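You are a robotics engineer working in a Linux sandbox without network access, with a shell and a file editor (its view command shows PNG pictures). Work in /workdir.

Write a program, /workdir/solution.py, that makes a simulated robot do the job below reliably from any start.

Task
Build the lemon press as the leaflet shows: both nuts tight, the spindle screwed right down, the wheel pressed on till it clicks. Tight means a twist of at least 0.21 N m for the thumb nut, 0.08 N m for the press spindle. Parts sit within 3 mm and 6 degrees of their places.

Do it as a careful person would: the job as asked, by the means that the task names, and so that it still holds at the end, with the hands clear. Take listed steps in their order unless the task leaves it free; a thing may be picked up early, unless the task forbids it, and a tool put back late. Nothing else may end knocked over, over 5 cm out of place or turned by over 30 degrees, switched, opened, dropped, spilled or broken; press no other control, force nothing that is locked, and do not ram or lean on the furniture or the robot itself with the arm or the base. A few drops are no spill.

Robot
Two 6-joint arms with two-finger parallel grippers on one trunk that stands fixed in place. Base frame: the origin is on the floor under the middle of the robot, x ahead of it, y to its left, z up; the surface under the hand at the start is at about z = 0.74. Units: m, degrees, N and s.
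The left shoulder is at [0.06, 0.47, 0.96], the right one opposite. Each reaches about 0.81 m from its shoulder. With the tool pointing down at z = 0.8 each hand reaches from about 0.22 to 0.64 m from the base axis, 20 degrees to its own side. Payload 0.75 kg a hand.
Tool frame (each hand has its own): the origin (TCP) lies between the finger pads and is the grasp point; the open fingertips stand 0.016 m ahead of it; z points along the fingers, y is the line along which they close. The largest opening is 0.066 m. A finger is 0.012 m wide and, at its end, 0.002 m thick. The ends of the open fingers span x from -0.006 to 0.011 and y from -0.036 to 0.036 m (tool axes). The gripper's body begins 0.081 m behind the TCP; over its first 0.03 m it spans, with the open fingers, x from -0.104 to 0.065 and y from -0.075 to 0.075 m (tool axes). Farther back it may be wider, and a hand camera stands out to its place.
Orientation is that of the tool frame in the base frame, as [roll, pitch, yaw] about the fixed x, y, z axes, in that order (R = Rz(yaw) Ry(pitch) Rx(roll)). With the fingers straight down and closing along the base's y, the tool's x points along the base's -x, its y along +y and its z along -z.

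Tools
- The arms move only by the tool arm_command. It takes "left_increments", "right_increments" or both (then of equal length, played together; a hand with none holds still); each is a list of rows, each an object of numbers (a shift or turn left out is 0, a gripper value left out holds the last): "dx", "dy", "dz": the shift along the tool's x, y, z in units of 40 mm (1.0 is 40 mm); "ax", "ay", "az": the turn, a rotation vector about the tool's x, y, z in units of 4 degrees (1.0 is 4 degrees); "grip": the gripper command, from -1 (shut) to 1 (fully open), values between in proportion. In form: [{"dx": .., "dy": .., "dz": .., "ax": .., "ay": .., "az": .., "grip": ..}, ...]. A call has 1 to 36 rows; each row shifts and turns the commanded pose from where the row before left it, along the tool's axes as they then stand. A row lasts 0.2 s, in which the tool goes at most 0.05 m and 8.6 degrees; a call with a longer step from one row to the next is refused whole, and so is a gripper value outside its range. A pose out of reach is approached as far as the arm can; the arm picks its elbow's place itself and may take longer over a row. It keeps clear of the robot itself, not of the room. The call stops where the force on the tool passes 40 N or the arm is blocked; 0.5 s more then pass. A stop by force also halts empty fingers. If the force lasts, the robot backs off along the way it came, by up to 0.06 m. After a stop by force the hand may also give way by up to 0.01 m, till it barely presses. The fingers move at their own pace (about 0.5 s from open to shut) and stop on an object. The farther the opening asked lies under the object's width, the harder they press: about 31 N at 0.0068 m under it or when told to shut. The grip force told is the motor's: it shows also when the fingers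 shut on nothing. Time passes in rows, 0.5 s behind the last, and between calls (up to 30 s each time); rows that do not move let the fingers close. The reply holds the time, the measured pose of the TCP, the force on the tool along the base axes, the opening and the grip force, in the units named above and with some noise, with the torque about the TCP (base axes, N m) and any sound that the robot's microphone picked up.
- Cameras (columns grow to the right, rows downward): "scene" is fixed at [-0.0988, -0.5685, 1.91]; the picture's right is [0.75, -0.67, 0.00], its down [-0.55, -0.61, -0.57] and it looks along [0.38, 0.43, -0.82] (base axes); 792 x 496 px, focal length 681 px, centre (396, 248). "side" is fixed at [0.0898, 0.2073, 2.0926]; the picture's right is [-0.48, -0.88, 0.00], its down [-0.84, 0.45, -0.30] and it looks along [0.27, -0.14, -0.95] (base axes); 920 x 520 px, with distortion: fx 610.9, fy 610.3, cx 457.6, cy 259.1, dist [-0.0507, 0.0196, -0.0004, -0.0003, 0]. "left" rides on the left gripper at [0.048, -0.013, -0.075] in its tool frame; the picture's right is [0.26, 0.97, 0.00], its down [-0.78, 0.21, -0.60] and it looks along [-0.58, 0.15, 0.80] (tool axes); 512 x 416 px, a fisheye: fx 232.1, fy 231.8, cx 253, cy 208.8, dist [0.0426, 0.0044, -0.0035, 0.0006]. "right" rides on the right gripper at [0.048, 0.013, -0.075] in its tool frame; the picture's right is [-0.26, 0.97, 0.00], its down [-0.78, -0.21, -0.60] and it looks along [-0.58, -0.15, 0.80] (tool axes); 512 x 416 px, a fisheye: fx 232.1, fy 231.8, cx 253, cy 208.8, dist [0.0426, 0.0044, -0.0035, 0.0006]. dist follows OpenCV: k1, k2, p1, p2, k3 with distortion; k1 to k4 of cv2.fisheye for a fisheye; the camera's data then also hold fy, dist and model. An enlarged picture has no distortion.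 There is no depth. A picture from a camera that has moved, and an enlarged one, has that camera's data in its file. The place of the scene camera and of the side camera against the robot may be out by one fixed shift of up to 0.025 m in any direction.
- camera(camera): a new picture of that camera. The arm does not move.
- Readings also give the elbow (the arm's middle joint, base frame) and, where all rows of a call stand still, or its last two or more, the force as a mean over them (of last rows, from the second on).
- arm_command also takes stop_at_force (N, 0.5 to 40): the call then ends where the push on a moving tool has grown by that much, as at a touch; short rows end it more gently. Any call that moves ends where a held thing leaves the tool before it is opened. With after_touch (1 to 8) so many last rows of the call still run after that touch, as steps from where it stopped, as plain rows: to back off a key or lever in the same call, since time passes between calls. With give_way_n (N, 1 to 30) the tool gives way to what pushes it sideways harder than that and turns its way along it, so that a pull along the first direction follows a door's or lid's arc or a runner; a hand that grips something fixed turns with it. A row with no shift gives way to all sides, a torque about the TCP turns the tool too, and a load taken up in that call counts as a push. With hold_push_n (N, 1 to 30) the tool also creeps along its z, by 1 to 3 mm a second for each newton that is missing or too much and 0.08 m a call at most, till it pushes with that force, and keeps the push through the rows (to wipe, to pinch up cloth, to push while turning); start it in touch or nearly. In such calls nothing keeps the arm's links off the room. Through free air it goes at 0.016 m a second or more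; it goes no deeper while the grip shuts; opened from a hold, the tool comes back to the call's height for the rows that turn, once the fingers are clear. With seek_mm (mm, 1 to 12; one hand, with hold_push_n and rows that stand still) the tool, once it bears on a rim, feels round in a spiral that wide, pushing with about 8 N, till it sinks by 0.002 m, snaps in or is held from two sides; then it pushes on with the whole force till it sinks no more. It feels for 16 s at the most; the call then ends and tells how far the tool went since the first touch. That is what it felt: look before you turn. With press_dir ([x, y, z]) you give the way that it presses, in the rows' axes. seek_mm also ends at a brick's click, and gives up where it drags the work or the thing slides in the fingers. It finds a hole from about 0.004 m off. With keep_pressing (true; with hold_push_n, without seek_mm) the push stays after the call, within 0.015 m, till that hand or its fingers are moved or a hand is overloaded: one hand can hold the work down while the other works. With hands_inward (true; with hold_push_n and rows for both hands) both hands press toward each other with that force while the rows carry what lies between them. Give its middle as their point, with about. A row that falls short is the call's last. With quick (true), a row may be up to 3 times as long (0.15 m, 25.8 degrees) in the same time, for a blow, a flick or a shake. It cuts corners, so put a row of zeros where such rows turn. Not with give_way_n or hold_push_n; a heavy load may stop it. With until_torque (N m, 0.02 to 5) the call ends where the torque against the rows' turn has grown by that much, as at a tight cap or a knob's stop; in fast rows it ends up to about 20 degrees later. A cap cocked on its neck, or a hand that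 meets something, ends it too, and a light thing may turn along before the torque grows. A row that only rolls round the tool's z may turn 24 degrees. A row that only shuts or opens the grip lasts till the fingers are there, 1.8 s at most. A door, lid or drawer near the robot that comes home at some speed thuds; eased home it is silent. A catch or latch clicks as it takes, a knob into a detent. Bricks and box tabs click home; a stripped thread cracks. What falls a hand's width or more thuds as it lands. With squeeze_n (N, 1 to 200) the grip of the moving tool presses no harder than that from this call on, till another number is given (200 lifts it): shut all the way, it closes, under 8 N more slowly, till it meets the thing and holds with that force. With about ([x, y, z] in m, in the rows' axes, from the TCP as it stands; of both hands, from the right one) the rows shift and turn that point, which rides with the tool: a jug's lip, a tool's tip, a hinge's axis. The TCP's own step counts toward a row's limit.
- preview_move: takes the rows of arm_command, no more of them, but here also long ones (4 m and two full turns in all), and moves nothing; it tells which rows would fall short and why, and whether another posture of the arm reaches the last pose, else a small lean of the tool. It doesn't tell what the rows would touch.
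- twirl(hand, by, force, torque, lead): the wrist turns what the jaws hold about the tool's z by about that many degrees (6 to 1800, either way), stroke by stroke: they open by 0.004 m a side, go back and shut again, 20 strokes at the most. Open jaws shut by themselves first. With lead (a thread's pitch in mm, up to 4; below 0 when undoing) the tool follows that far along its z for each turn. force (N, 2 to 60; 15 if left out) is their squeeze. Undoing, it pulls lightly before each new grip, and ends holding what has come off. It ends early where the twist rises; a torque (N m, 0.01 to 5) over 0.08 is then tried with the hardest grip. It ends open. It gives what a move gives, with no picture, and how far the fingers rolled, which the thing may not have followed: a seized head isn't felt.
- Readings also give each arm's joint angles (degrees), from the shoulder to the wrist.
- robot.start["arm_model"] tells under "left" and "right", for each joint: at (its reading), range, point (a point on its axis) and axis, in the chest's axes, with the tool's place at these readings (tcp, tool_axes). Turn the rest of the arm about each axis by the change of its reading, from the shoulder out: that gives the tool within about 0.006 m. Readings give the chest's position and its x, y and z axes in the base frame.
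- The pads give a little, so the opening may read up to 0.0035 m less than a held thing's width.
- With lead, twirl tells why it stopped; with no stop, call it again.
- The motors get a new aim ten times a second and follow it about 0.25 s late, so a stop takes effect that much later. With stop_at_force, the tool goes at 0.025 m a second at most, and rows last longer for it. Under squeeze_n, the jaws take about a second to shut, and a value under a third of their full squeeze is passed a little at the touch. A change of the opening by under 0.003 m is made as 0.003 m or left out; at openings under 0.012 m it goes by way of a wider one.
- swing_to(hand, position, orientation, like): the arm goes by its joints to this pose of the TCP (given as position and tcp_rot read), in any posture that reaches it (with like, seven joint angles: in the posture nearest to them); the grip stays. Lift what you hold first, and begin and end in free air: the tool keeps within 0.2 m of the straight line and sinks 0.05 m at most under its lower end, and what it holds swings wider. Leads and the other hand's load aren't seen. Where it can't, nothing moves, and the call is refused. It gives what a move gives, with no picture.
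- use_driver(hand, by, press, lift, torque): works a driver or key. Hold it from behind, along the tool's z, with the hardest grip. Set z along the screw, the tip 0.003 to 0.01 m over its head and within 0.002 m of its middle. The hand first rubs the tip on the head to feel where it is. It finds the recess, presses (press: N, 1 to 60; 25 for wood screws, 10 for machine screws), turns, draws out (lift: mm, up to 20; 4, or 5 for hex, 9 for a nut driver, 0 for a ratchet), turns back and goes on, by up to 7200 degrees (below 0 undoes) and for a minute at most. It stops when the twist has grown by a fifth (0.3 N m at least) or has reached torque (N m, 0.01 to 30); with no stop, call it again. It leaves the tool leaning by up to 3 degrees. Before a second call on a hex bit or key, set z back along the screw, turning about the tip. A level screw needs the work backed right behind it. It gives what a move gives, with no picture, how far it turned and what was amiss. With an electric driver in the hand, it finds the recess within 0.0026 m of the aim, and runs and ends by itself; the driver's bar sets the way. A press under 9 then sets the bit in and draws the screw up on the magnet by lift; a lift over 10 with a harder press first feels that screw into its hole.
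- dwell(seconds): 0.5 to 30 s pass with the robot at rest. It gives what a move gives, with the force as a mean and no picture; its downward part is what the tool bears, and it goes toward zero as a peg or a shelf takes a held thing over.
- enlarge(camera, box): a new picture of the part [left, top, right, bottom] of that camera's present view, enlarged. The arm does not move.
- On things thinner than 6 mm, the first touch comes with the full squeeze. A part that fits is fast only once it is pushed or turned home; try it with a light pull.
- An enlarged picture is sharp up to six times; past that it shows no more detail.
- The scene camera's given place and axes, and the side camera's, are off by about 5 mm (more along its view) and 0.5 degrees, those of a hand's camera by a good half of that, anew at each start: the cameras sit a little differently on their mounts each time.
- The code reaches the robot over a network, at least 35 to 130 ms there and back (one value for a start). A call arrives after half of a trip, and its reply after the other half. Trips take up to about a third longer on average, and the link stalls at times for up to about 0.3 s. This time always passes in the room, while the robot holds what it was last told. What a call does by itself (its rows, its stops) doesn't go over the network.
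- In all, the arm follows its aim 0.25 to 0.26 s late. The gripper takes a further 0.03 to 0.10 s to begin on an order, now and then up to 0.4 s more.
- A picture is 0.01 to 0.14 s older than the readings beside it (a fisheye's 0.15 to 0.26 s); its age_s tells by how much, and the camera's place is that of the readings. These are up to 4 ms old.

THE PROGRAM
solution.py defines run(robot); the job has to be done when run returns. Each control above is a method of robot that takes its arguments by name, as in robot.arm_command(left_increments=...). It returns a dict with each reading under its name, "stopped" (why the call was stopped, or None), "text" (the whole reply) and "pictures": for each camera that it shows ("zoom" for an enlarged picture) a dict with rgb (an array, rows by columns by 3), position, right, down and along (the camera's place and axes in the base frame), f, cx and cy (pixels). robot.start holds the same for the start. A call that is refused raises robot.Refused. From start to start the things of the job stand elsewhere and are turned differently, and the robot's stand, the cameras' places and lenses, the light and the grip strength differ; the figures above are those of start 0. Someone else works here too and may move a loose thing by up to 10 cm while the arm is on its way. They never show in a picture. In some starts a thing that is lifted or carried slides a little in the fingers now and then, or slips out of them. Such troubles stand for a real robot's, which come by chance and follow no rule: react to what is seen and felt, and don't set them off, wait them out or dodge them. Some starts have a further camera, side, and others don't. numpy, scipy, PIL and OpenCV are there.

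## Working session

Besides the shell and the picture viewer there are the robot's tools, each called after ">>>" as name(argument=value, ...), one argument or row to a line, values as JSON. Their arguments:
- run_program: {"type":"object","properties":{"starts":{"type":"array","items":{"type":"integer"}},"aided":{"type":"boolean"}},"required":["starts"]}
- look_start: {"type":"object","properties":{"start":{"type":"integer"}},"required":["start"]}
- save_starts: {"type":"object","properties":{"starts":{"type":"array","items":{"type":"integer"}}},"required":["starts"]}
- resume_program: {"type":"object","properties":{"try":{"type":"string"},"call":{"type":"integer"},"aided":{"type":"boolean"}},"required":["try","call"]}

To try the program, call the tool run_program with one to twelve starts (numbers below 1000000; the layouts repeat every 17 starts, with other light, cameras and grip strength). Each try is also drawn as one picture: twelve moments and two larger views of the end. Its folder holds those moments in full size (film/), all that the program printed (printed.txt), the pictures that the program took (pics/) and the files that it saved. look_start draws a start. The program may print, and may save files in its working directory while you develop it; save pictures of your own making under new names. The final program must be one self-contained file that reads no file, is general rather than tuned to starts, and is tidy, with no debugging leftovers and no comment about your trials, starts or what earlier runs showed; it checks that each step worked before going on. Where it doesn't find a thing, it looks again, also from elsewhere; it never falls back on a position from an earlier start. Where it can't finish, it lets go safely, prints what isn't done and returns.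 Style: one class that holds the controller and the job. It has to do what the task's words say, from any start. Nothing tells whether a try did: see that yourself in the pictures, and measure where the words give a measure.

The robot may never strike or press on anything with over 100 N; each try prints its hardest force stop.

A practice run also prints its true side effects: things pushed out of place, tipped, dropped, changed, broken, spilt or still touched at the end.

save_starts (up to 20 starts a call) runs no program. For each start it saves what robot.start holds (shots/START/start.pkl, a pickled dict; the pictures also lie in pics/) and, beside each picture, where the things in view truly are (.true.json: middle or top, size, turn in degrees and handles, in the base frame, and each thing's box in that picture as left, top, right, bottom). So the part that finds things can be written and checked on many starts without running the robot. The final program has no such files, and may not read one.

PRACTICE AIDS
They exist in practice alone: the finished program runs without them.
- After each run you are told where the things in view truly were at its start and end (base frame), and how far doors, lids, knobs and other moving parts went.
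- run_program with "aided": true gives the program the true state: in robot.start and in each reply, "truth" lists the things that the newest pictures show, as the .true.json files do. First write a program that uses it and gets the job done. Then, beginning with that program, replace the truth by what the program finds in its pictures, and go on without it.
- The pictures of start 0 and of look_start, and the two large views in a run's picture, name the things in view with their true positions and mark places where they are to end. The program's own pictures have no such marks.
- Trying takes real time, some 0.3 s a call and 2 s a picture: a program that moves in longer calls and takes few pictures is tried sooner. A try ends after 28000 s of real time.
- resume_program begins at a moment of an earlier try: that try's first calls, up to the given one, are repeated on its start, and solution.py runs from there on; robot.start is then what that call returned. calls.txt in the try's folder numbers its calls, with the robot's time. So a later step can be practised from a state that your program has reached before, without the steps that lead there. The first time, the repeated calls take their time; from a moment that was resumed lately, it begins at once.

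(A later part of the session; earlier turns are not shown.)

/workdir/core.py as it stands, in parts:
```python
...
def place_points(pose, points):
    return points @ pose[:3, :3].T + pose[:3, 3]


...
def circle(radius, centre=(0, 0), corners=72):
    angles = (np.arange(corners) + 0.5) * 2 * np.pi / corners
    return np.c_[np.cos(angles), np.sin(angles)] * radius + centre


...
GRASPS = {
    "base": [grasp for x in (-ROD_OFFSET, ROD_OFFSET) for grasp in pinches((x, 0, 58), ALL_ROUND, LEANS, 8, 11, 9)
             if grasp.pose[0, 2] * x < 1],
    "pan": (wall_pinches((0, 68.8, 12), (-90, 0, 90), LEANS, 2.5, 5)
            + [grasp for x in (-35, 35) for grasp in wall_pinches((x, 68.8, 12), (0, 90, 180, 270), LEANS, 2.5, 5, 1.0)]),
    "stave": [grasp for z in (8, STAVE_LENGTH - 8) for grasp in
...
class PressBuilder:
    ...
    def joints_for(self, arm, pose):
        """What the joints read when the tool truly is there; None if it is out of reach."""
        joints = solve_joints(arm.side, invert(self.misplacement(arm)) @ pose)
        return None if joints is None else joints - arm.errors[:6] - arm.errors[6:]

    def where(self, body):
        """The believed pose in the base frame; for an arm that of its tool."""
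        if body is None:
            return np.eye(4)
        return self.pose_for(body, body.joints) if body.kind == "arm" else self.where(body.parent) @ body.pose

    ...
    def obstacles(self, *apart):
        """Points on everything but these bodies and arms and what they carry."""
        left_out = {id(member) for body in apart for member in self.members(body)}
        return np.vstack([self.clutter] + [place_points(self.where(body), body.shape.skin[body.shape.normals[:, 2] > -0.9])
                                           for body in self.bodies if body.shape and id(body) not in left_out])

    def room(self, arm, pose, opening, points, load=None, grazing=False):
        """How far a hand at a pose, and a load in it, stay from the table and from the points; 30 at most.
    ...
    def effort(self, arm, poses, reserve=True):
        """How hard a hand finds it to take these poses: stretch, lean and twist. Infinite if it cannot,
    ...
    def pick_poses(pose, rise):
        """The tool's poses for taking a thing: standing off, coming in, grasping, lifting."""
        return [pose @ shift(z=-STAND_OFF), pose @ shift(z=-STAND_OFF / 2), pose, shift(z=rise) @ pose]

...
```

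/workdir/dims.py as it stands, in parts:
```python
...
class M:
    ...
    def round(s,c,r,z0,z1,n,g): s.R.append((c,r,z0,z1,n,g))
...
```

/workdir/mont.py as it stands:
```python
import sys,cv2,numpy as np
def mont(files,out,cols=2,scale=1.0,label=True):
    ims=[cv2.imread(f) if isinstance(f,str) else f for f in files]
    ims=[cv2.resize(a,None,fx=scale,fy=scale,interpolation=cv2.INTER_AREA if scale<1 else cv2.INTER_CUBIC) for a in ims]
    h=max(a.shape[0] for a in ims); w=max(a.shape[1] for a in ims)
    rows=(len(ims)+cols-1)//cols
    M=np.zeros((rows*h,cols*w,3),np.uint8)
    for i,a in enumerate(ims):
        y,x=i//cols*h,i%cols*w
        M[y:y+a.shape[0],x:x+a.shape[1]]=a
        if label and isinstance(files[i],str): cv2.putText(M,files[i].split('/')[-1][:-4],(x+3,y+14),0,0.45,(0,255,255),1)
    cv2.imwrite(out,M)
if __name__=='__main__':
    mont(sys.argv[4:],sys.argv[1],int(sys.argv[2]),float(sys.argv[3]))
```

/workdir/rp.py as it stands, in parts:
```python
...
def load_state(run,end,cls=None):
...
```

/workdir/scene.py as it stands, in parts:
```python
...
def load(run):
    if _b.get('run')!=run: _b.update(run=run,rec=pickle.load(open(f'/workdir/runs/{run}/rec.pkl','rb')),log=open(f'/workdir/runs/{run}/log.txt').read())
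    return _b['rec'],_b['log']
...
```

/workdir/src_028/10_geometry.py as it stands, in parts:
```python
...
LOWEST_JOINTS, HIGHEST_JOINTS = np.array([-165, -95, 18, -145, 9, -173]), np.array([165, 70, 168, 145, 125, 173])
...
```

View /workdir/runs/029_start109/film.png

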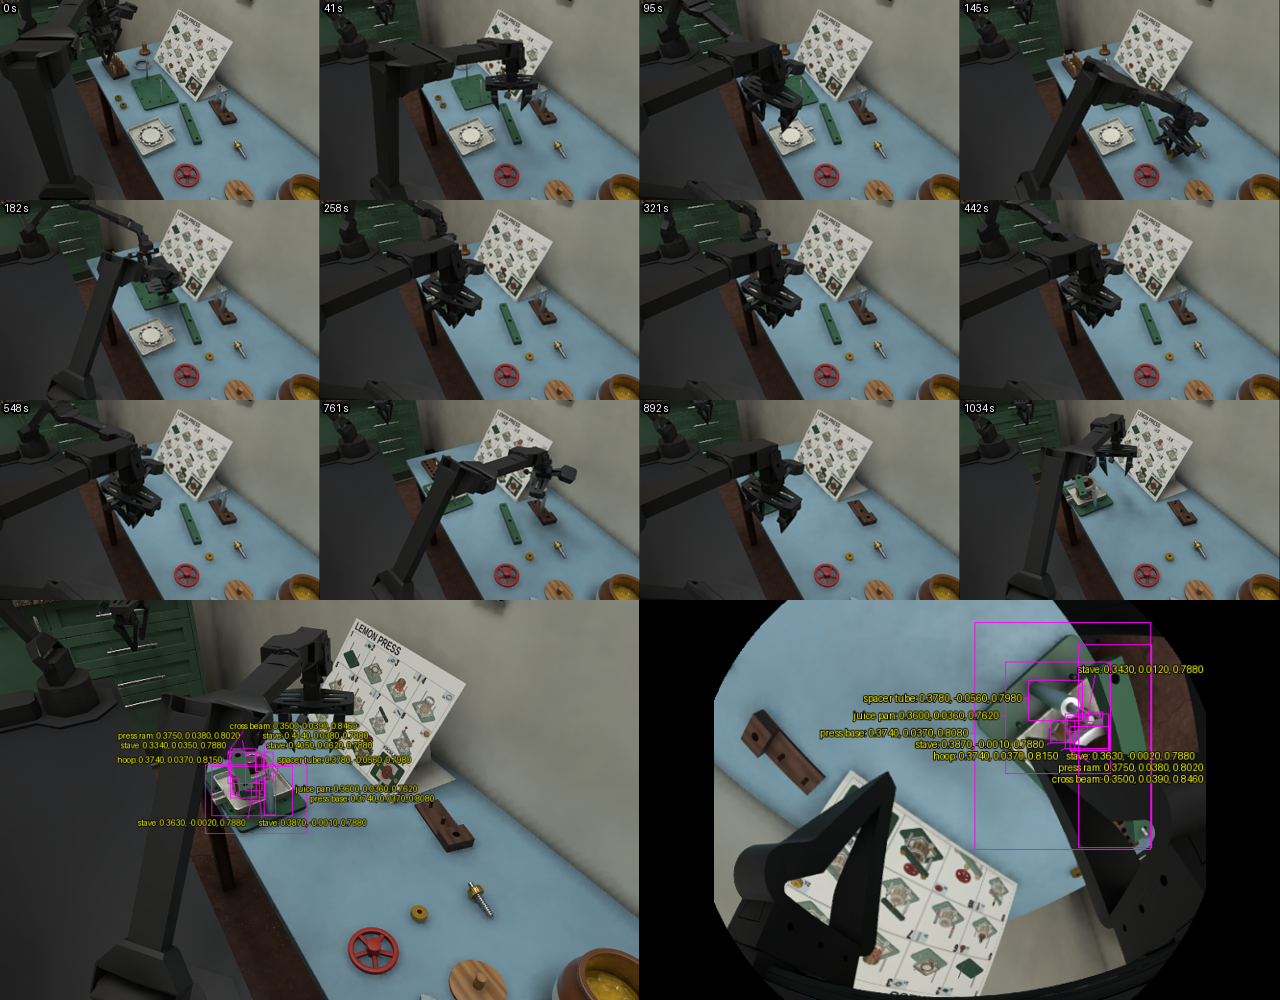

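```bash
cd /workdir && export OMP_NUM_THREADS=1 && python3 - <<'E'
import pickle,numpy as np
rec=pickle.load(open('runs/029_start109/rec.pkl','rb'))
for k in range(533,548):
    r=rec[k]; print(k,r['call'],r['time_s'],len(r['args'].get('right_increments',[])),r['right_position'],r['right_tcp_rot'],r['right_force'],r['right_ft_torque'],r['right_grip_width'],r.get('heard'),r['stopped'])
E
python3 show.py 029_start109 535 541 545 547 -n 2 -s 1.2; awk '/===== fit_beam/{f=1} f' runs/029_start109/log.txt | cut -c1-190 | sed -n 70,130p | grep -v travel
```

```text
533 arm_command 849.4 4 [0.3732, 0.0396, 0.9221] [176.7, 16.6, -89.7] [-6.9, -9.4, -4.9] [0.15, -0.04, 0.0] 0.0296 None None
534 arm_command 850.7 3 [0.3761, 0.04, 0.9088] [176.8, 16.5, -89.7] [0.2, 1.3, -1.4] [-0.17, 0.05, 0.01] 0.0296 None None
 [592] confirm base -> True [-0.3 -0.5 -0.5 -0.   0.   0.2] [0.69, [0.97, 0.76, 0.61], 0.74] 
 [592] confirm base -> True [ 0.3 -0.2  0.4 -0.  -0.1  0.3] [0.76, [0.86, 0.76, 0.44]] 
 [592] confirm base -> True [ 0.1 -0.3 -0.1 -0.1 -0.1  0. ] [0.84, [0.88, 0.78, 0.45]] 
 [592] confirm beam -> False [0. 0. 0. 0. 0. 0.] [0.0, 0.0] 
 [592] confirm beam -> False [0. 0. 0. 0. 0. 0.] [0.0, 0.6, [0.69, 0.09, 0.19]] cpu2.0
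 [592] confirm beam -> False [0. 0. 0. 0. 0. 0.] [0.0, 0.0] cpu0.8
 [592] find beam -> 0.00 [    0.     0. -5000.     0.     0.     0.] cpu1.3
 [592] find_anyhow beam -> False [    0.     0. -5000.     0.     0.     0.] cpu3.8
 [617] find beam -> 0.00 [    0.     0. -5000.     0.     0.     0.] cpu6.7
 [617] find_anyhow beam -> False [    0.     0. -5000.     0.     0.     0.] cpu18.3
 TROUBLE search the beam cannot be found
Traceback (most recent call last):
  File "solution.py", line 2383, in run
    elif isinstance(name,str): getattr(b,name)()
                               ~~~~~~~~~~~~~~~^^
  File "solution.py", line 2212, in fit_beam
    self.persist(self.carry, self.beam, self.goal_for(self.beam, self.base, shift(z=height), entry=ROD_TOP - height,
    ~~~~~~~~~~~~^^^^^^^^^^^^^^^^^^^^^^^^^^^^^^^^^^^^^^^^^^^^^^^^^^^^^^^^^^^^^^^^^^^^^^^^^^^^^^^^^^^^^^^^^^^^^^^^^^^^
  File "solution.py", line 1852, in persist
    self.recover()
    ~~~~~~~~~~~~^^
  File "solution.py", line 1883, in recover
    self.search(self.lost)
    ~~~~~~~~~~~^^^^^^^^^^^
  File "solution.py", line 2337, in g
    try: r=f(s,*a,**k)
           ~^^^^^^^^^^
  File "solution.py", line 2076, in search
    raise self.Missing(f"the {body.kind} cannot be found")
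<run_path>.PressBuilder.Missing: the beam cannot be found
Traceback (most recent call last):
  File "<stdin>", line 4, in <module>
KeyError: 'time_s'
```

View /workdir/v/a.png

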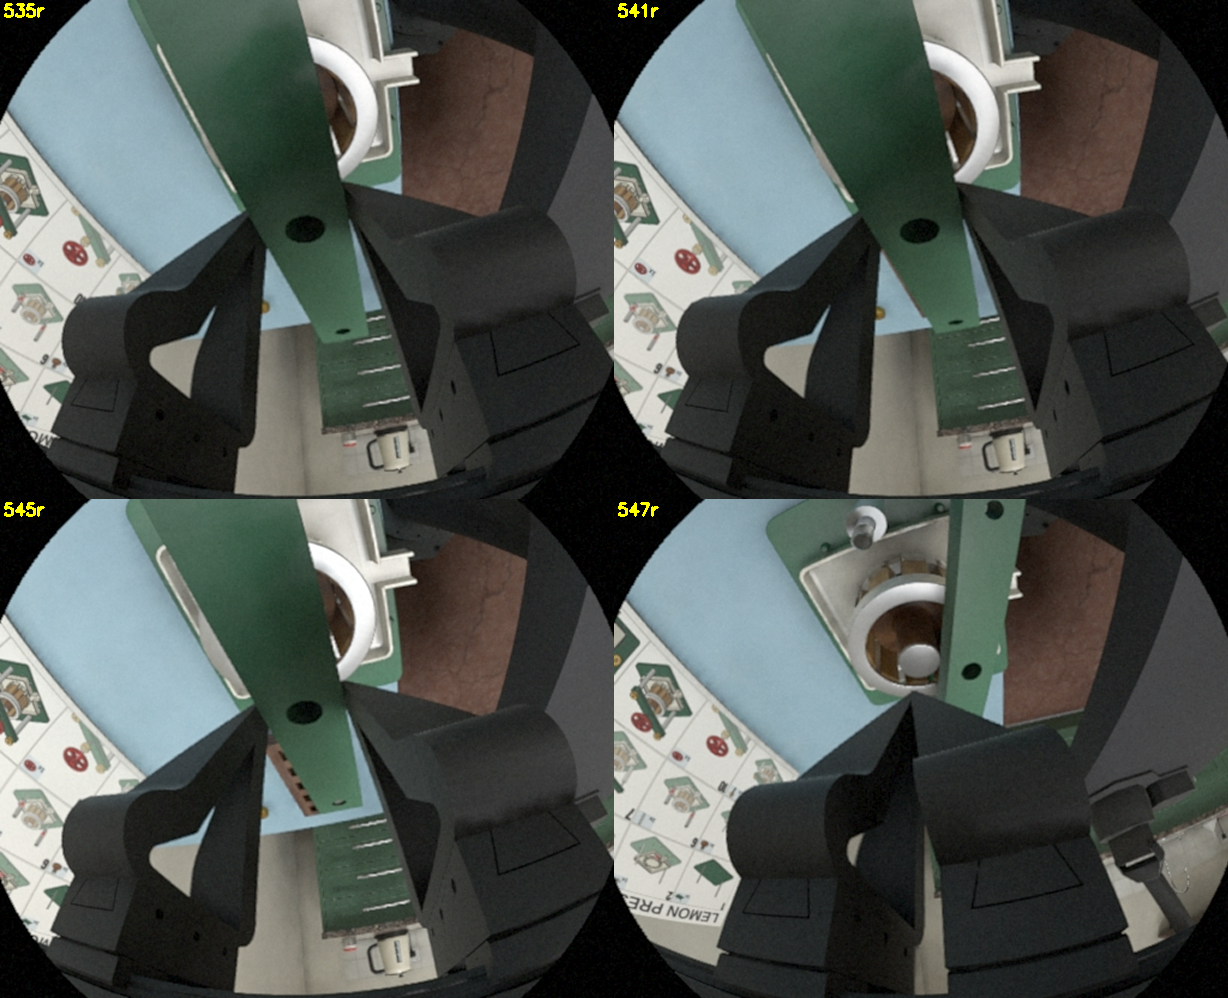

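```bash
cd /workdir && export OMP_NUM_THREADS=1 && python3 - <<'E'
import pickle,numpy as np
rec=pickle.load(open('runs/029_start109/rec.pkl','rb'))
for k in range(533,548):
    r=rec[k]
    if r['call']!='camera': print(k,r['call'],r['time_s'],len(r['args'].get('right_increments',[])),r['right_position'],r['right_tcp_rot'],r['right_force'],r['right_ft_torque'],r['right_grip_width'],r.get('heard'),r['stopped'])
E
for d in runs/019_* runs/02[0169]_*; do echo -n "$(basename $d): "; awk '/===== fit_beam/{f=1} /===== fit_nuts/{f=0} f&&/lower R|lower L/{printf "%s%s ",substr($3,1,1),$5} f&&/TROUBLE/{printf "[%s] ",$5$6$7}' $d/log.txt; echo; done; grep -n "def beam_shape" -A14 src/20_shapes.py; sed -n 1,25p src/20_shapes.py
```

```text
533 arm_command 849.4 4 [0.3732, 0.0396, 0.9221] [176.7, 16.6, -89.7] [-6.9, -9.4, -4.9] [0.15, -0.04, 0.0] 0.0296 None None
534 arm_command 850.7 3 [0.3761, 0.04, 0.9088] [176.8, 16.5, -89.7] [0.2, 1.3, -1.4] [-0.17, 0.05, 0.01] 0.0296 None None
536 arm_command 852.7 3 [0.3763, 0.0396, 0.9059] [176.9, 16.4, -89.5] [-3.0, -2.9, -1.5] [0.29, -0.02, 0.03] 0.0296 None None
537 arm_command 853.9 3 [0.3769, 0.0379, 0.9037] [177.0, 15.9, -89.8] [-0.3, 1.4, 0.3] [-0.2, 0.06, 0.0] 0.0296 None None
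538 arm_command 855.2 3 [0.3767, 0.0374, 0.9038] [176.9, 15.8, -89.9] [-1.8, -2.9, -5.7] [0.07, -0.14, -0.1] 0.0296 None None
539 arm_command 856.4 3 [0.3766, 0.038, 0.9045] [176.7, 16.0, -90.0] [2.5, 1.9, -3.4] [-0.04, -0.03, -0.04] 0.0296 None None
540 arm_command 857.5 2 [0.3768, 0.039, 0.8976] [176.9, 16.5, -90.1] [5.9, 7.2, 1.4] [-0.44, 0.02, 0.0] 0.0296 None None
542 arm_command 859.3 3 [0.3773, 0.0388, 0.895] [177.3, 17.3, -90.2] [-0.8, -2.0, 17.8] [-0.43, 0.11, -0.01] 0.03 None None
543 arm_command 860.1 1 [0.3774, 0.0388, 0.8949] [177.5, 17.7, -90.2] [-5.6, -9.8, 18.4] [-0.06, -0.08, -0.11] 0.0296 None None
544 arm_command 862.0 6 [0.3721, 0.0357, 0.9095] [176.2, 15.5, -89.9] [-8.3, -11.0, -22.3] [0.22, 0.08, 0.0] 0.0293 None None
546 arm_command 866.2 5 [0.3769, -0.0087, 0.9361] [176.8, 23.0, -90.8] [-0.1, 0.4, -0.1] [0.04, -0.12, -0.02] 0.0 None stopped in row 5 (right hand): the held thing left the tool; the commanded pose is now the measured one
019_start17: R-5.62 R0.51 
019_start18: R-2.23 R11.13 [sticksonits] R0.13 R0.68 
019_start19: R6.83 R-1.53 R1.40 
019_start20: R-3.17 R0.42 
019_start22: R-2.39 R18.55 [sticksonits] R-2.49 R0.59 
019_start23: R-1.47 R1.30 
019_start26: R-3.01 R0.83 
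019_start27: 
019_start28: R-3.86 R0.38 
019_start31: R-3.71 R0.66 
020_start29: R-3.29 R0.99 
020_start32: R-3.36 R0.60 
020_start33: 
020_start38: R-3.13 R0.80 
020_start40: R-3.39 R1.17 
020_start41: R-4.23 R1.31 
020_start42: R-9.78 R0.61 
020_start44: R-4.02 R1.10 
020_start45: R-7.17 R0.85 
020_start47: R-3.31 R0.80 
021_start51: R-2.59 R0.81 
021_start52: R-3.56 R0.90 
021_start53: [isnotwhere] R0.59 R10.82 [sticksonits] R-3.66 R1.38 
021_start54: R0.18 R0.90 
021_start56: R-1.51 R0.71 
021_start57: R0.61 R0.84 
021_start60: [wasstopped:stopped] R-4.48 R4.25 
021_start63: R-6.92 R1.19 
021_start66: R0.62 R0.50 
021_start67: 
026_start100: R-3.84 R1.01 
026_start101: R1.28 R1.24 
026_start102: R-4.11 R0.77 
026_start103: R-2.94 R2.05 
026_start104: R1.08 R19.80 [sticksonits] R-2.02 R1.43 
026_start105: R-2.38 R10.96 [sticksonits] R-0.54 R0.34 
026_start106: R-1.39 R1.02 
026_start107: R-4.38 R19.63 [sticksonits] R-2.56 R1.49 
026_start108: R-1.01 R1.52 
026_start99: R-1.84 R1.32 
029_start109: R0.38 R25.54 [sticksonits] [wasstopped:stopped] [cannotbefound] 
029_start110: R-2.87 R1.07 
029_start111: R-7.23 R1.14 
029_start112: R-2.60 R1.02 
029_start113: R0.68 R1.28 
029_start114: R-6.36 R2.51 
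029_start115: R-2.19 R-5.25 R1.67 
029_start116: R-0.55 R1.44 
029_start117: [wasstopped:stopped] R1.57 R0.61 
029_start118: R-2.40 R0.64 
209:def beam_shape():
210-    shape = new_shape()
211-    outline = rectangle(108, 15)
212-    add_prism(shape, outline, 0, BEAM_HEIGHT, "green")
213-    add_uprights(shape, outline, 1, BEAM_HEIGHT - 1, 4)
214-    for z in (0, BEAM_HEIGHT):
215-        add_rim(shape, outline, z, 4)
216-        for x, radius in ((-ROD_OFFSET, 4.6), (0, 6.6), (ROD_OFFSET, 4.6)):
217-            add_rim(shape, circle(radius, (x, 0)), z, 2)
218-    return finish(shape)
219-
220-
221-def nut_shape():
222-    shape = new_shape()
223-    add_cylinder(shape, 15, 1.3, NUT_HEIGHT - 1.3, "brass", spacing=2.5)
# ------------------------------------------------------------------------------------------------------ shapes
# A shape has edges (points with tangents), convex solids that hide what lies behind them, and a skin of coloured
# surface points. An edge with a radius is the axis of a round bar, and stands for its outline on one side.

PLATE_TOP, ROD_OFFSET, ROD_TOP = 11.8, 93.0, 137.0
PAN_FLOOR, BOSS_TOP, POCKET_RADIUS = 3.0, 15.0, 40.1
STAVE_LENGTH, TUBE_LENGTH, BEAM_HEIGHT, NUT_HEIGHT, HOOP_HEIGHT, RAM_HEIGHT = 64.0, 92.0, 20.0, 12.0, 15.0, 68.0
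THREAD_LENGTH, COLLAR_HEIGHT, STUB_TOP, WHEEL_HEIGHT = 46.0, 14.0, 26.0, 23.9
TIP_X, TIP_Z, FINGER_SLOPE, WIDEST = 3.5, 15.1, 0.104, 66.0
MOST_FACES = 18


def new_shape():
    return Record(points=[], tangents=[], radii=[], solids=[])


def circle(radius, centre=(0, 0), corners=72):
    angles = (np.arange(corners) + 0.5) * 2 * np.pi / corners
    return np.c_[np.cos(angles), np.sin(angles)] * radius + centre


def rectangle(half_x, half_y, centre=(0, 0), rounding=0.0, corners=24):
    arcs = circle(1.0, corners=corners if rounding else 4)
    return np.sign(arcs) * [half_x - rounding, half_y - rounding] + arcs * rounding + centre
```

```bash
cd /workdir && awk '/===== fit_spindle/{f=1} f' runs/029_start116/log.txt | cut -c1-170 | head -60; echo; grep -B12 -A22 "TROUBLE pick" runs/029_start112/log.txt | cut -c1-170;  grep -B3 -A16 "TROUBLE pick" runs/029_start109/log.txt | cut -c1-170
```

```text
===== fit_spindle 715 t 1105.0 real 2771 cpu 276
[715 t1105]> set_aside spindle .
 TROUBLE set_aside the spindle lies out of the hands' reach
[715 t1105]> search spindle
 [715 t1105]> look_round [ 682.  -161.8  770. ]
  [717] travel R -> None miss [-0.3  0.3  0.3] n2 
  [719] travel R -> None miss [-0.2 -0.3 -1. ] n1 
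  [721] travel R -> None miss [ 0.2 -0.7 -0.1] n1 cpu0.7
 [722] confirm spindle -> True [ 0.6 -0.3  0.3  0.3  0.  -0. ] [0.72, [1.0, 0.85, 0.93], 0.68] 
 [722] confirm spindle -> True [ 0.7 -1.2 -0.7  0.1  0.1 -0.1] [0.78, [1.0, 0.81, 0.93]] 
 [722] confirm spindle -> True [-0.1  0.9 -0.4  0.   0.   0. ] [0.68, [1.0, 0.84, 0.87], 0.52] 
[722 t1122]> set_aside spindle .
 [722 t1122]> nudge spindle
 TROUBLE set_aside the spindle lies out of the hands' reach
[722 t1122]> search spindle
 [722 t1122]> look_round [ 681.9 -162.   770. ]
  [723] travel R -> None miss [-0.4  1.6  1.1] n1 
  [725] travel R -> None miss [-0.1 -0.5 -0.6] n1 
  [727] travel R -> None miss [ 0.5 -1.1  0.1] n1 cpu0.7
 [728] confirm spindle -> True [ 0.2 -0.   0.2  0.2  0.  -0. ] [0.62, [1.0, 0.85, 0.93], 0.56] 
 [728] confirm spindle -> True [ 0.6 -1.2 -0.4  0.   0.1 -0.1] [0.8, [1.0, 0.81, 0.93]] 
 [728] confirm spindle -> True [-0.2  0.6 -0.2 -0.2 -0.   0. ] [0.69, [1.0, 0.83, 0.87], 0.68] 
[728 t1137]> set_aside spindle .
 [728 t1137]> nudge spindle
 TROUBLE set_aside the spindle lies out of the hands' reach
[728 t1137]> search spindle
 [728 t1137]> look_round [ 681.9 -162.2  770. ]
  [729] travel R -> None miss [-1.   2.   0.9] n1 
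  [731] travel R -> None miss [-0.8  0.2 -1.2] n1 
  [733] travel R -> None miss [ 0.8 -0.7 -0. ] n1 
 [734] confirm spindle -> True [ 0.3 -0.   0.3  0.2  0.  -0. ] [0.68, [1.0, 0.84, 0.93], 0.73] 
 [734] confirm spindle -> True [ 0.5 -0.7 -0.6 -0.1  0.1 -0.1] [0.79, [1.0, 0.8, 0.93]] 
 [734] confirm spindle -> True [-0.6 -1.2 -0.8 -4.3 -0.1  0. ] [0.49, 0.57, [1.0, 0.8, 0.92]] 
[734 t1151]> set_aside spindle .
 [734] plan spindle -> <right cost 5.07 tilt 35/35 shift>  
 [734] plan spindle -> <right cost 4.56 tilt 35/35 shift>  
 [734] plan spindle -> <right cost 1.98 tilt 1/35 offer>  
 [734] plan spindle -> <right cost 4.56 tilt 35/35 shift>  
 [734 t1151]> pick R spindle .
  [734 t1151]> close_in R spindle .
   [735] travel R -> None miss [-0.5 -0.6 -0.7] n1 
   [736] confirm spindle -> True [ 0.2 -1.9  1.   3.3  0.  -0. ] [0.58, [0.96, 0.85, 0.75], 0.74, [0.97, 0.81, 0.64]] 
   [738] confirm spindle -> True [-0.3 -0.2  0.4 -0.1 -0.   0. ] [0.68, [0.94, 0.78, 0.54], 0.67] 
   [738] settle R -> None miss [-1.5 -0.  -1.1] n0 
   [741] settle R -> None miss [0.9 0.3 0.3] n2 
   [742] set_grip R ->  open 26.6 f 30.4 
  [744] confirm spindle -> True [0.1 0.3 0.1 0.8 1.4 0. ] [0.81, [0.88, 0.85, 0.7]] 
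 [744] plan spindle -> <right cost 1.88 tilt 35/36 shift>  
 [745] travel R -> None miss [-1.8  0.4 -0.5] n1 cpu1.2
 [746] confirm spindle -> True [-0.2 -0.   0.1  0.   0.4  0. ] [0.72, [0.87, 0.84, 0.77], 0.72, 0.69, 0.72] cpu0.8
 [746 t1172]> put_in R . [ 503.9 -248.   753.8  -74.    58.7  -71.5]
  [746 t1172]> line_up R . [ 503.9 -248.   753.8  -74.    58.7  -71.5] (0,0)
   [748] confirm spindle -> True [-0.3 -0.2 -0.1 -0.2  0.4  0. ] [0.76, [0.83, 0.87, 0.67]] 
   [750] settle R -> None miss [ 0.2  0.6 -0.6] n2 
  [751] lower R -> 1.37 miss [1.  1.8 1.4] n1 
  [753] lower R -> 1.12 miss [0.8 1.1 1.1] n2 
  [754] set_grip R ->  open 37.7 f 0.0 
  [755 t1183]> check_seat R spindle .
   [756] confirm spindle -> True [-0.5  1.9  0.5 -0.2 -0.   0.1] [0.87, [1.0, 0.87, 0.87]] 
[756] plan spindle -> <right cost 1.98 tilt 1/35 offer>  

  [455] confirm tube -> True [ 0.3 -0.1  0.1  0.   0.  -0. ] [0.79, [0.95, 0.73, 0.5]] 
[455] plan tube -> <right cost 0.18 tilt 0/0 carry>  cpu0.8
[455 t721]> pick R tube .
 [455 t721]> close_in R tube .
  [457] travel R -> None miss [-0.1 -1.  -0.3] n2 cpu1.0
  [458] confirm stand -> True [-0.4 -1.  -0.1 -0.1 -0.   0.6] [0.93, [0.96, 0.9, 0.84]] 
  [458] confirm tube -> True [-0.2  0.1  0.1  0.2 -0.2  0. ] [0.93, [0.9, 0.92, 0.38]] 
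  [460] confirm stand -> True [-0.2 -0.2 -0.1 -0.   0.   0.1] [0.96, [0.94, 0.9, 0.81]] 
  [460] confirm tube -> True [-0.   0.   0.1  0.1 -0.  -0. ] [0.96, [0.93, 0.93, 0.42]] 
  [460] settle R -> None miss [ 1.2 -1.4  1.8] n0 
  [461] settle R -> None miss [ 0.3 -0.2  0.6] n0 
  [462] set_grip R ->  open 16.6 f 32.8 
 TROUBLE pick the arm was stopped: stopped in row 8 (right hand): the held thing left the tool; the commanded pose is now the measured one
[464 t737]> search tube
 [464 t737]> look_round [ 587.3 -303.   770. ]
  [466] travel R -> None miss [-0.1  0.2 -1.6] n2 
  [468] travel R -> None miss [ 1.5 -0.9 -1.9] n1 
  [470] travel R -> None miss [ 0.2  0.3 -0. ] n1 
 [471] confirm stand -> True [ 0.4 -2.3  0.2 -0.2 -0.1  0.8] [0.9, [0.97, 0.89, 0.88]] 
 [471] confirm stand -> True [-0.2 -1.4  0.5 -0.1  0.   0.1] [0.98, [0.94, 0.84, 0.92]] 
 [471] confirm stand -> True [ 0.6 -1.4 -0.9 -0.2 -0.1  0.3] [0.98, [0.96, 0.9, 0.86]] 
 [471] confirm tube -> True [ 0.  -0.4  0.3  0.  -0.3 -0. ] [0.87, [0.91, 0.92, 0.33]] 
 [471] confirm tube -> True [-0.5 -0.2  2.   0.3  0.   0. ] [0.95, [0.93, 0.85, 0.02]] 
 [471] confirm tube -> True [ 0.9 -0.7 -1.8 -0.2  0.  -0. ] [0.92, [0.97, 0.66, 0.35]] 
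[471] plan tube -> <right cost 0.17 tilt 0/0 carry>  cpu1.6
[471 t750]> pick R tube .
 [471 t750]> close_in R tube .
  [472] travel R -> None miss [-0.1 -0.4 -0.9] n1 
  [473] confirm stand -> True [-0.3 -0.5 -0.3 -0.1  0.   0.2] [0.95, [0.96, 0.9, 0.84]] 
  [473] confirm tube -> True [ 0.   0.7 -0.2  0.1 -0.   0. ] [0.91, [0.91, 0.93, 0.39]] 
  [475] confirm stand -> True [-0.1 -0.  -0.   0.   0.   0. ] [0.96, [0.94, 0.91, 0.82]] 
  [475] confirm tube -> True [-0.1  0.1  0.1  0.   0.   0. ] [0.93, [0.93, 0.94, 0.43]] 
  [475] settle R -> None miss [1.3 0.2 1.7] n0 
  [477] settle R -> None miss [-0.5 -0.3 -0.9] n1 
  [478] set_grip R ->  open 16.6 f 33.0 
  [465] settle R -> None miss [-2.  -0.6 -0.2] n0 
  [468] settle R -> None miss [-0.1 -0.5 -0.7] n2 
  [469] set_grip R ->  open 16.8 f 33.1 
 TROUBLE pick the arm was stopped: stopped in row 8 (right hand): the held thing left the tool; the commanded pose is now the measured one
[471 t755]> search tube
 [471 t755]> look_round [ 696.3 -263.5  770. ]
  [473] travel R -> None miss [-1.6  0.  -2.2] n2 
  [475] travel R -> None miss [-0.2 -0.7  2.4] n1 
  [477] travel R -> None miss [-0.6  0.9 -1.7] n1 
 [478] confirm stand -> True [ 1.3 -2.8 -1.3 -0.3 -0.2  0.8] [0.96, [0.83, 0.88, 0.85]] 
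 [478] confirm stand -> True [ 0.8 -2.3 -0.8 -0.2 -0.1  0.4] [0.97, [0.87, 0.85, 0.89]] 
 [478] confirm stand -> True [ 0.2 -1.9 -1.  -0.2 -0.1  0.4] [0.78, [0.96, 0.91, 0.88]] 
 [478] confirm tube -> True [-0.4 -0.2 -0.5  0.3 -0.1  0. ] [0.91, [0.99, 0.67, 0.57]] 
 [478] confirm tube -> True [ 0.4 -0.1 -0.1  0.3  0.1 -0. ] [0.91, [0.97, 0.69, 0.54]] 
 [478] confirm tube -> True [-0.9 -0.7  0.  -0.5  0.1  0. ] [0.9, [0.99, 0.6, 0.46]] 
[478] plan tube -> <right cost 1.56 tilt 30/30 carry>  
[478 t767]> pick R tube .
 [478 t767]> close_in R tube .
  [479] travel R -> None miss [-1.3  1.3 -2.1] n1 
  [480] confirm stand -> True [ 0.3 -1.  -0.3 -0.1 -0.   0.1] [0.98, [0.79, 0.87, 0.78]] 
```

```bash
cd /workdir && export OMP_NUM_THREADS=1 && cat > t81.py <<'E'
import rp,core,sys
from core import *
np.set_printoptions(precision=1,suppress=True,linewidth=200)
b=rp.load_state(sys.argv[1],int(sys.argv[2])); self=b
body=getattr(b,sys.argv[3]); start=b.where(body); print(start[:3,3],start[:3,2])
skin=place_points(body.pose, body.shape.skin)
points=b.obstacles(body,*b.arms.values()); out=[]
for side,arm in b.arms.items():
  for g in GRASPS[body.kind]:
    pick=start@g.pose
    if pick[2,2]<-0.55:
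        e=b.effort(arm,b.pick_poses(pick,body.rise)); e2=b.effort(arm,b.pick_poses(pick,body.rise),False)
        if e2<np.inf:
            out.append((side,g.use,round(e,1),round(e2,1),pick[:3,2],[round(float(b.room(arm,p,g.opening,points,grazing=True)),1) for p in b.pick_poses(pick,body.rise)],round(float(b.room(arm,pick,g.opening,skin)),1), round(float(b.room(arm,pick,g.opening,points[:1],grazing=True)),1)))
for o in sorted(out,key=lambda o:-min(o[5]+[o[6]]))[:25]: print(*o)
print(len(out))
img=np.full((700,900,3),255,np.uint8); c=skin.mean(0)
def dot(p,col,r=1):
    for q in p: cv2.circle(img,(int(450-(q[1]-c[1])*2),int(250-(q[0]-c[0])*2)),r,col if col else (0,int(np.clip(255-(q[2]-740),0,255)),255),-1)
dot(points,(150,150,150)); dot(b.clutter[np.argsort(b.clutter[:,2])],None,4); dot(skin,(255,0,0))
cv2.imwrite('v/b.png',img)
E
python3 t81.py 029_start116 722 spindle; python3 show.py 029_start116 718 720 722 -n 3 -s 0.8; python3 -c "
import cv2,numpy as np
a=cv2.imread('v/a.png');b=cv2.imread('v/b.png');w=max(a.shape[1],b.shape[1])
cv2.imwrite('v/a.png',np.vstack([np.pad(x,((0,0),(0,w-x.shape[1]),(0,0))) for x in (a,b)]))"
```

```text
end [723] Stop()
[ 691.8 -161.8  753.8] [1.  0.  0.2]
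right shift inf 2.4 [ 0.4  0.4 -0.8] [22.2, 16.6, 10.3, 10.5] 4.2 30.0
right shift inf 2.3 [ 0.5  0.4 -0.8] [22.5, 16.6, 9.4, 9.8] 3.8 30.0
right shift inf 3.5 [ 0.6  0.3 -0.7] [24.4, 16.6, 7.6, 10.5] 3.5 10.7
right shift inf 4.3 [ 0.6  0.4 -0.7] [15.7, 14.1, 3.9, 20.5] 1.3 3.9
right shift 1.6 1.6 [ 0.5  0.2 -0.8] [11.6, 4.0, 0.1, 0.3] 5.1 30.0
right shift 2.5 2.5 [ 0.6  0.2 -0.7] [16.0, 9.6, -1.1, 1.5] 5.0 14.9
right shift inf 5.2 [ 0.8  0.2 -0.6] [16.8, 10.2, -1.5, 3.9] 3.2 9.2
right shift 1.9 1.9 [ 0.6  0.2 -0.7] [13.8, 4.6, -2.5, -1.0] 3.4 28.6
right shift 2.5 2.5 [ 0.6  0.2 -0.7] [16.0, 9.0, -2.5, -1.0] 4.0 13.0
right shift inf 3.5 [ 0.7  0.2 -0.7] [20.6, 7.4, -5.7, 4.2] -5.7 -5.7
right shift 2.8 2.8 [ 0.7  0.1 -0.7] [14.2, 3.5, -6.3, -3.5] -2.4 -2.4
right shift 1.8 1.8 [ 0.6  0.1 -0.8] [9.3, 0.8, -8.7, -3.9] 5.0 18.6
right shift 3.0 3.0 [ 0.8  0.  -0.6] [4.9, -3.5, -9.9, -8.1] 5.1 9.5
right shift inf 1.8 [ 0.5  0.1 -0.8] [0.6, -1.6, -10.6, -8.0] 5.1 30.0
right offer 1.4 1.4 [ 0.4  0.3 -0.9] [16.0, 11.5, -10.7, 4.0] 0.1 -10.7
right shift inf 1.7 [ 0.6  0.  -0.8] [4.2, -5.2, -11.9, -11.2] 5.0 21.7
right shift 2.1 2.1 [ 0.7  0.  -0.7] [4.6, -5.2, -12.0, -8.1] 0.5 0.5
right shift inf 2.2 [ 0.7 -0.1 -0.7] [-5.7, -7.9, -11.8, -12.1] -2.6 -2.6
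right shift inf 1.6 [ 0.6  0.  -0.8] [0.8, -8.7, -12.2, -13.3] 5.2 30.0
right shift inf 1.8 [ 0.6  0.  -0.8] [4.2, -7.7, -11.1, -13.3] 5.2 19.8
right shift inf 4.3 [ 0.6  0.4 -0.7] [14.7, 14.1, -15.8, 18.0] -0.3 -15.8
right shift 3.1 3.1 [ 0.5  0.6 -0.7] [13.1, 4.6, -16.4, 16.3] -0.4 -16.4
right shift 4.2 4.2 [ 0.6  0.5 -0.6] [6.6, 3.8, -19.6, 15.6] -0.6 -19.6
right shift 3.0 3.0 [ 0.8  0.  -0.6] [2.7, -8.9, -20.6, -8.1] -20.6 -20.6
right shift 3.0 3.0 [ 0.8  0.  -0.6] [1.2, -10.4, -22.0, -8.1] -22.0 -22.0
33
```

View /workdir/v/a.png

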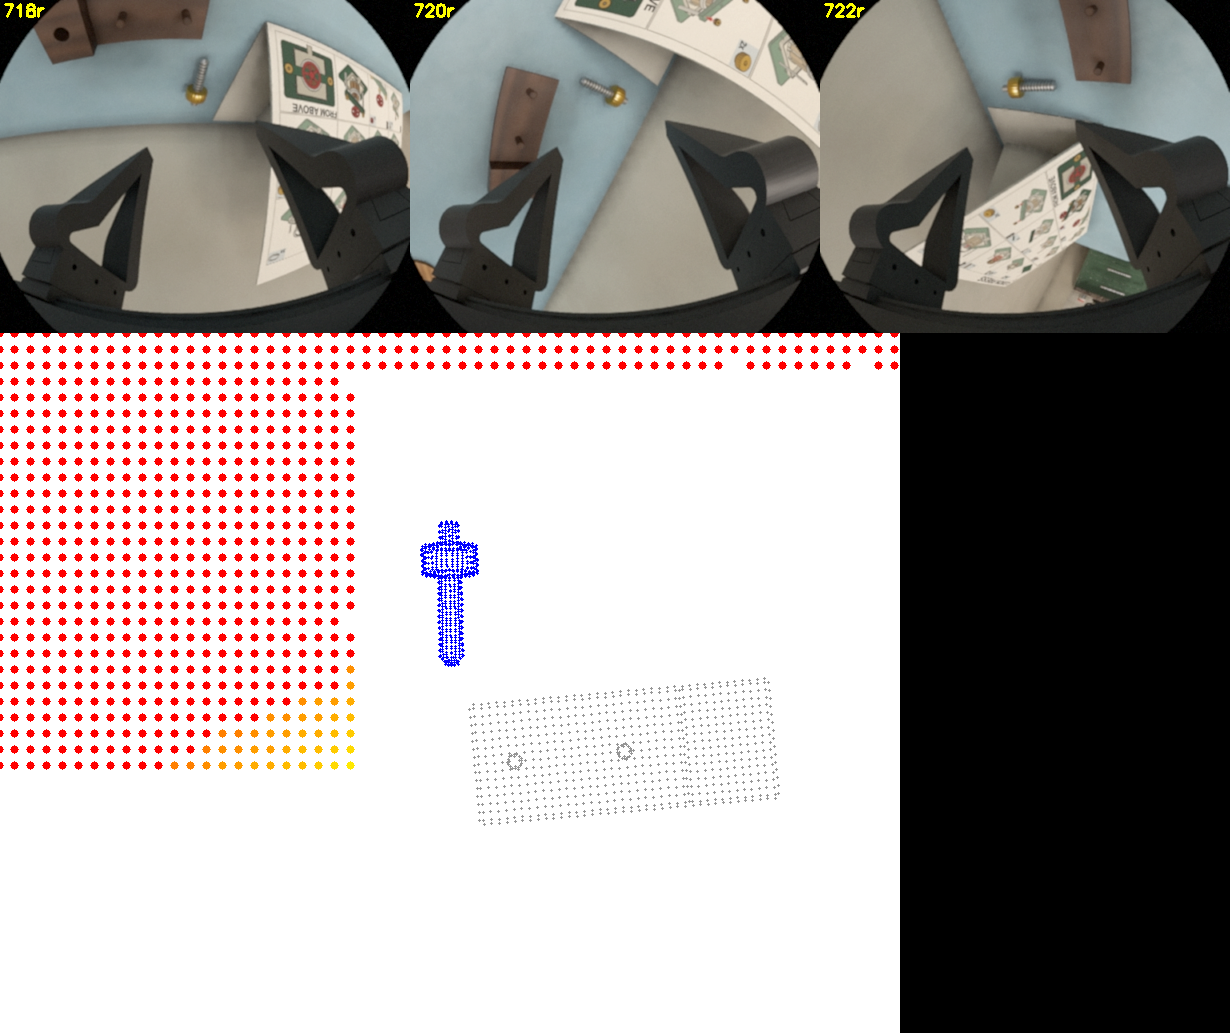

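```bash
cd /workdir && export OMP_NUM_THREADS=1 && cat >> t81.py <<'E'
print(LOWEST_JOINTS,HIGHEST_JOINTS)
for side,arm in b.arms.items():
  for g in GRASPS[body.kind]:
    pick=start@g.pose
    if pick[2,2]<-0.55 and b.effort(arm,b.pick_poses(pick,body.rise),False)<np.inf and min(b.room(arm,p,g.opening,points,grazing=True) for p in b.pick_poses(pick,body.rise))>0:
        print(pick[:3,2],[b.joints_for(arm,p) for p in b.pick_poses(pick,body.rise)[2:]])
E
python3 t81.py 029_start116 722 spindle | tail -7; cat src/10_geometry.py | sed -n 85,149p
```

```text
33
[-165  -95   18 -145    9 -173] [165  70 168 145 125 173]
[ 0.5  0.2 -0.8] [array([  25. ,   65. ,   45.4,    1.1,   33.2, -152.4]), array([  25. ,   62.8,   45.8,    1.1,   35. , -152.5])]
[ 0.6  0.3 -0.7] [array([  24.1,   60.8,   59.1,   12.5,   14.2, -160.6]), array([  24.1,   58.4,   59.8,   11.5,   15.9, -159.5])]
[ 0.5  0.4 -0.8] [array([  22.7,   63.5,   50.1,   16.8,   27.8, -165. ]), array([  22.7,   61.2,   50.7,   16. ,   29.5, -164.1])]
[ 0.4  0.4 -0.8] [array([  21.5,   69.1,   36. ,   17.8,   43.6, -165.3]), array([  21.5,   66.9,   36.5,   17.3,   45.2, -164.7])]
[ 0.6  0.4 -0.7] [array([ 21.9,  60.8,  61.6,  48.5,  12.7, 166.5]), array([ 21.9,  58.2,  62.4,  44. ,  13.9, 171.2])]
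def twist_between(start, end):
    step = invert(start) @ end
    return np.r_[step[:3, 3], Rotation.from_matrix(step[:3, :3]).as_rotvec() / RADIAN]


def adjoint(pose):
    """The matrix that carries a twist from the pose's own axes to the axes in which the pose is given."""
    matrix = np.zeros((6, 6))
    matrix[:3, :3] = matrix[3:, 3:] = pose[:3, :3]
    matrix[:3, 3:] = np.cross(pose[:3, 3], pose[:3, :3].T).T * RADIAN
    return matrix


# -------------------------------------------------------------------------------------------------- kinematics

SHOULDER = {"left": np.array([60.0, 470.0, 960.0]), "right": np.array([60.0, -470.0, 960.0])}
JOINT_SIGNS = {"left": np.array([-1, 1, 1, -1, 1, -1]), "right": np.ones(6)}
JOINT_AXES = "zyyxyx"
LOWEST_JOINTS, HIGHEST_JOINTS = np.array([-165, -95, 18, -145, 9, -173]), np.array([165, 70, 168, 145, 125, 173])
ELBOW_OFFSET, UPPER_ARM, FOREARM, WRIST_TO_TOOL = 59.55, 300.0, 300.0, 200.3
LINKS = [np.eye(4), np.eye(4), shift(ELBOW_OFFSET, 0, UPPER_ARM) @ turn("y", -90), shift(FOREARM), np.eye(4), np.eye(4)]
FLANGE = shift(WRIST_TO_TOOL) @ turn("y", 90)


def link_poses(side, joints):
    """The poses of the six links, from the waist outward, and last that of the tool."""
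    poses = [shift(*SHOULDER[side])]
    for link, axis, angle in zip(LINKS, JOINT_AXES, joints * JOINT_SIGNS[side]):
        poses.append(poses[-1] @ link @ turn(axis, angle))
    return poses[1:] + [poses[-1] @ FLANGE]


def tool_pose(side, joints):
    return link_poses(side, joints)[-1]


def joint_twists(side, joints):
    """The twist in the base frame for one degree of each joint, as columns."""
    poses = link_poses(side, joints)
    axes = np.array([pose[:3, "xyz".index(axis)] for pose, axis in zip(poses, JOINT_AXES)]) * JOINT_SIGNS[side][:, None]
    return np.vstack([np.cross([pose[:3, 3] for pose in poses[:6]], axes).T * RADIAN, axes.T])


def solve_joints(side, pose):
    """The joint angles with the elbow up for a pose of the tool, or None if it is out of reach."""
    wrist = pose[:3, 3] - WRIST_TO_TOOL * pose[:3, 2] - SHOULDER[side]
    upper, crook = np.hypot(ELBOW_OFFSET, UPPER_ARM), np.arctan2(ELBOW_OFFSET, UPPER_ARM)
    cosine = (wrist @ wrist - upper ** 2 - FOREARM ** 2) / (2 * upper * FOREARM)
    if abs(cosine) > 1:
        return None
    bend = np.arccos(cosine)
    rise = np.arctan2(wrist[2], np.hypot(*wrist[:2])) + np.arctan2(FOREARM * np.sin(bend), upper + FOREARM * cosine)
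    waist, shoulder, elbow = np.array([np.arctan2(wrist[1], wrist[0]), np.pi / 2 - crook - rise, bend + crook]) / RADIAN
    hand = (turn("z", waist) @ turn("y", shoulder + elbow - 90)).T @ pose @ turn("y", -90)
    wrist_angles = np.arctan2([hand[1, 0], np.hypot(hand[1, 0], hand[2, 0]), hand[0, 1]],
                              [-hand[2, 0], hand[0, 0], hand[0, 2]])
    return np.r_[waist, shoulder, elbow, wrist_angles / RADIAN] * JOINT_SIGNS[side]


def leaning(side, point, tilt=0.0, twist=0.0):
    """A tool pose whose fingers point down and, by the tilt, away from the shoulder."""
    outward = np.asarray(point) - SHOULDER[side]
    return shift(*point) @ turn("z", np.arctan2(outward[1], outward[0]) / RADIAN) @ turn("y", 180 - tilt) @ turn("z", twist)
```

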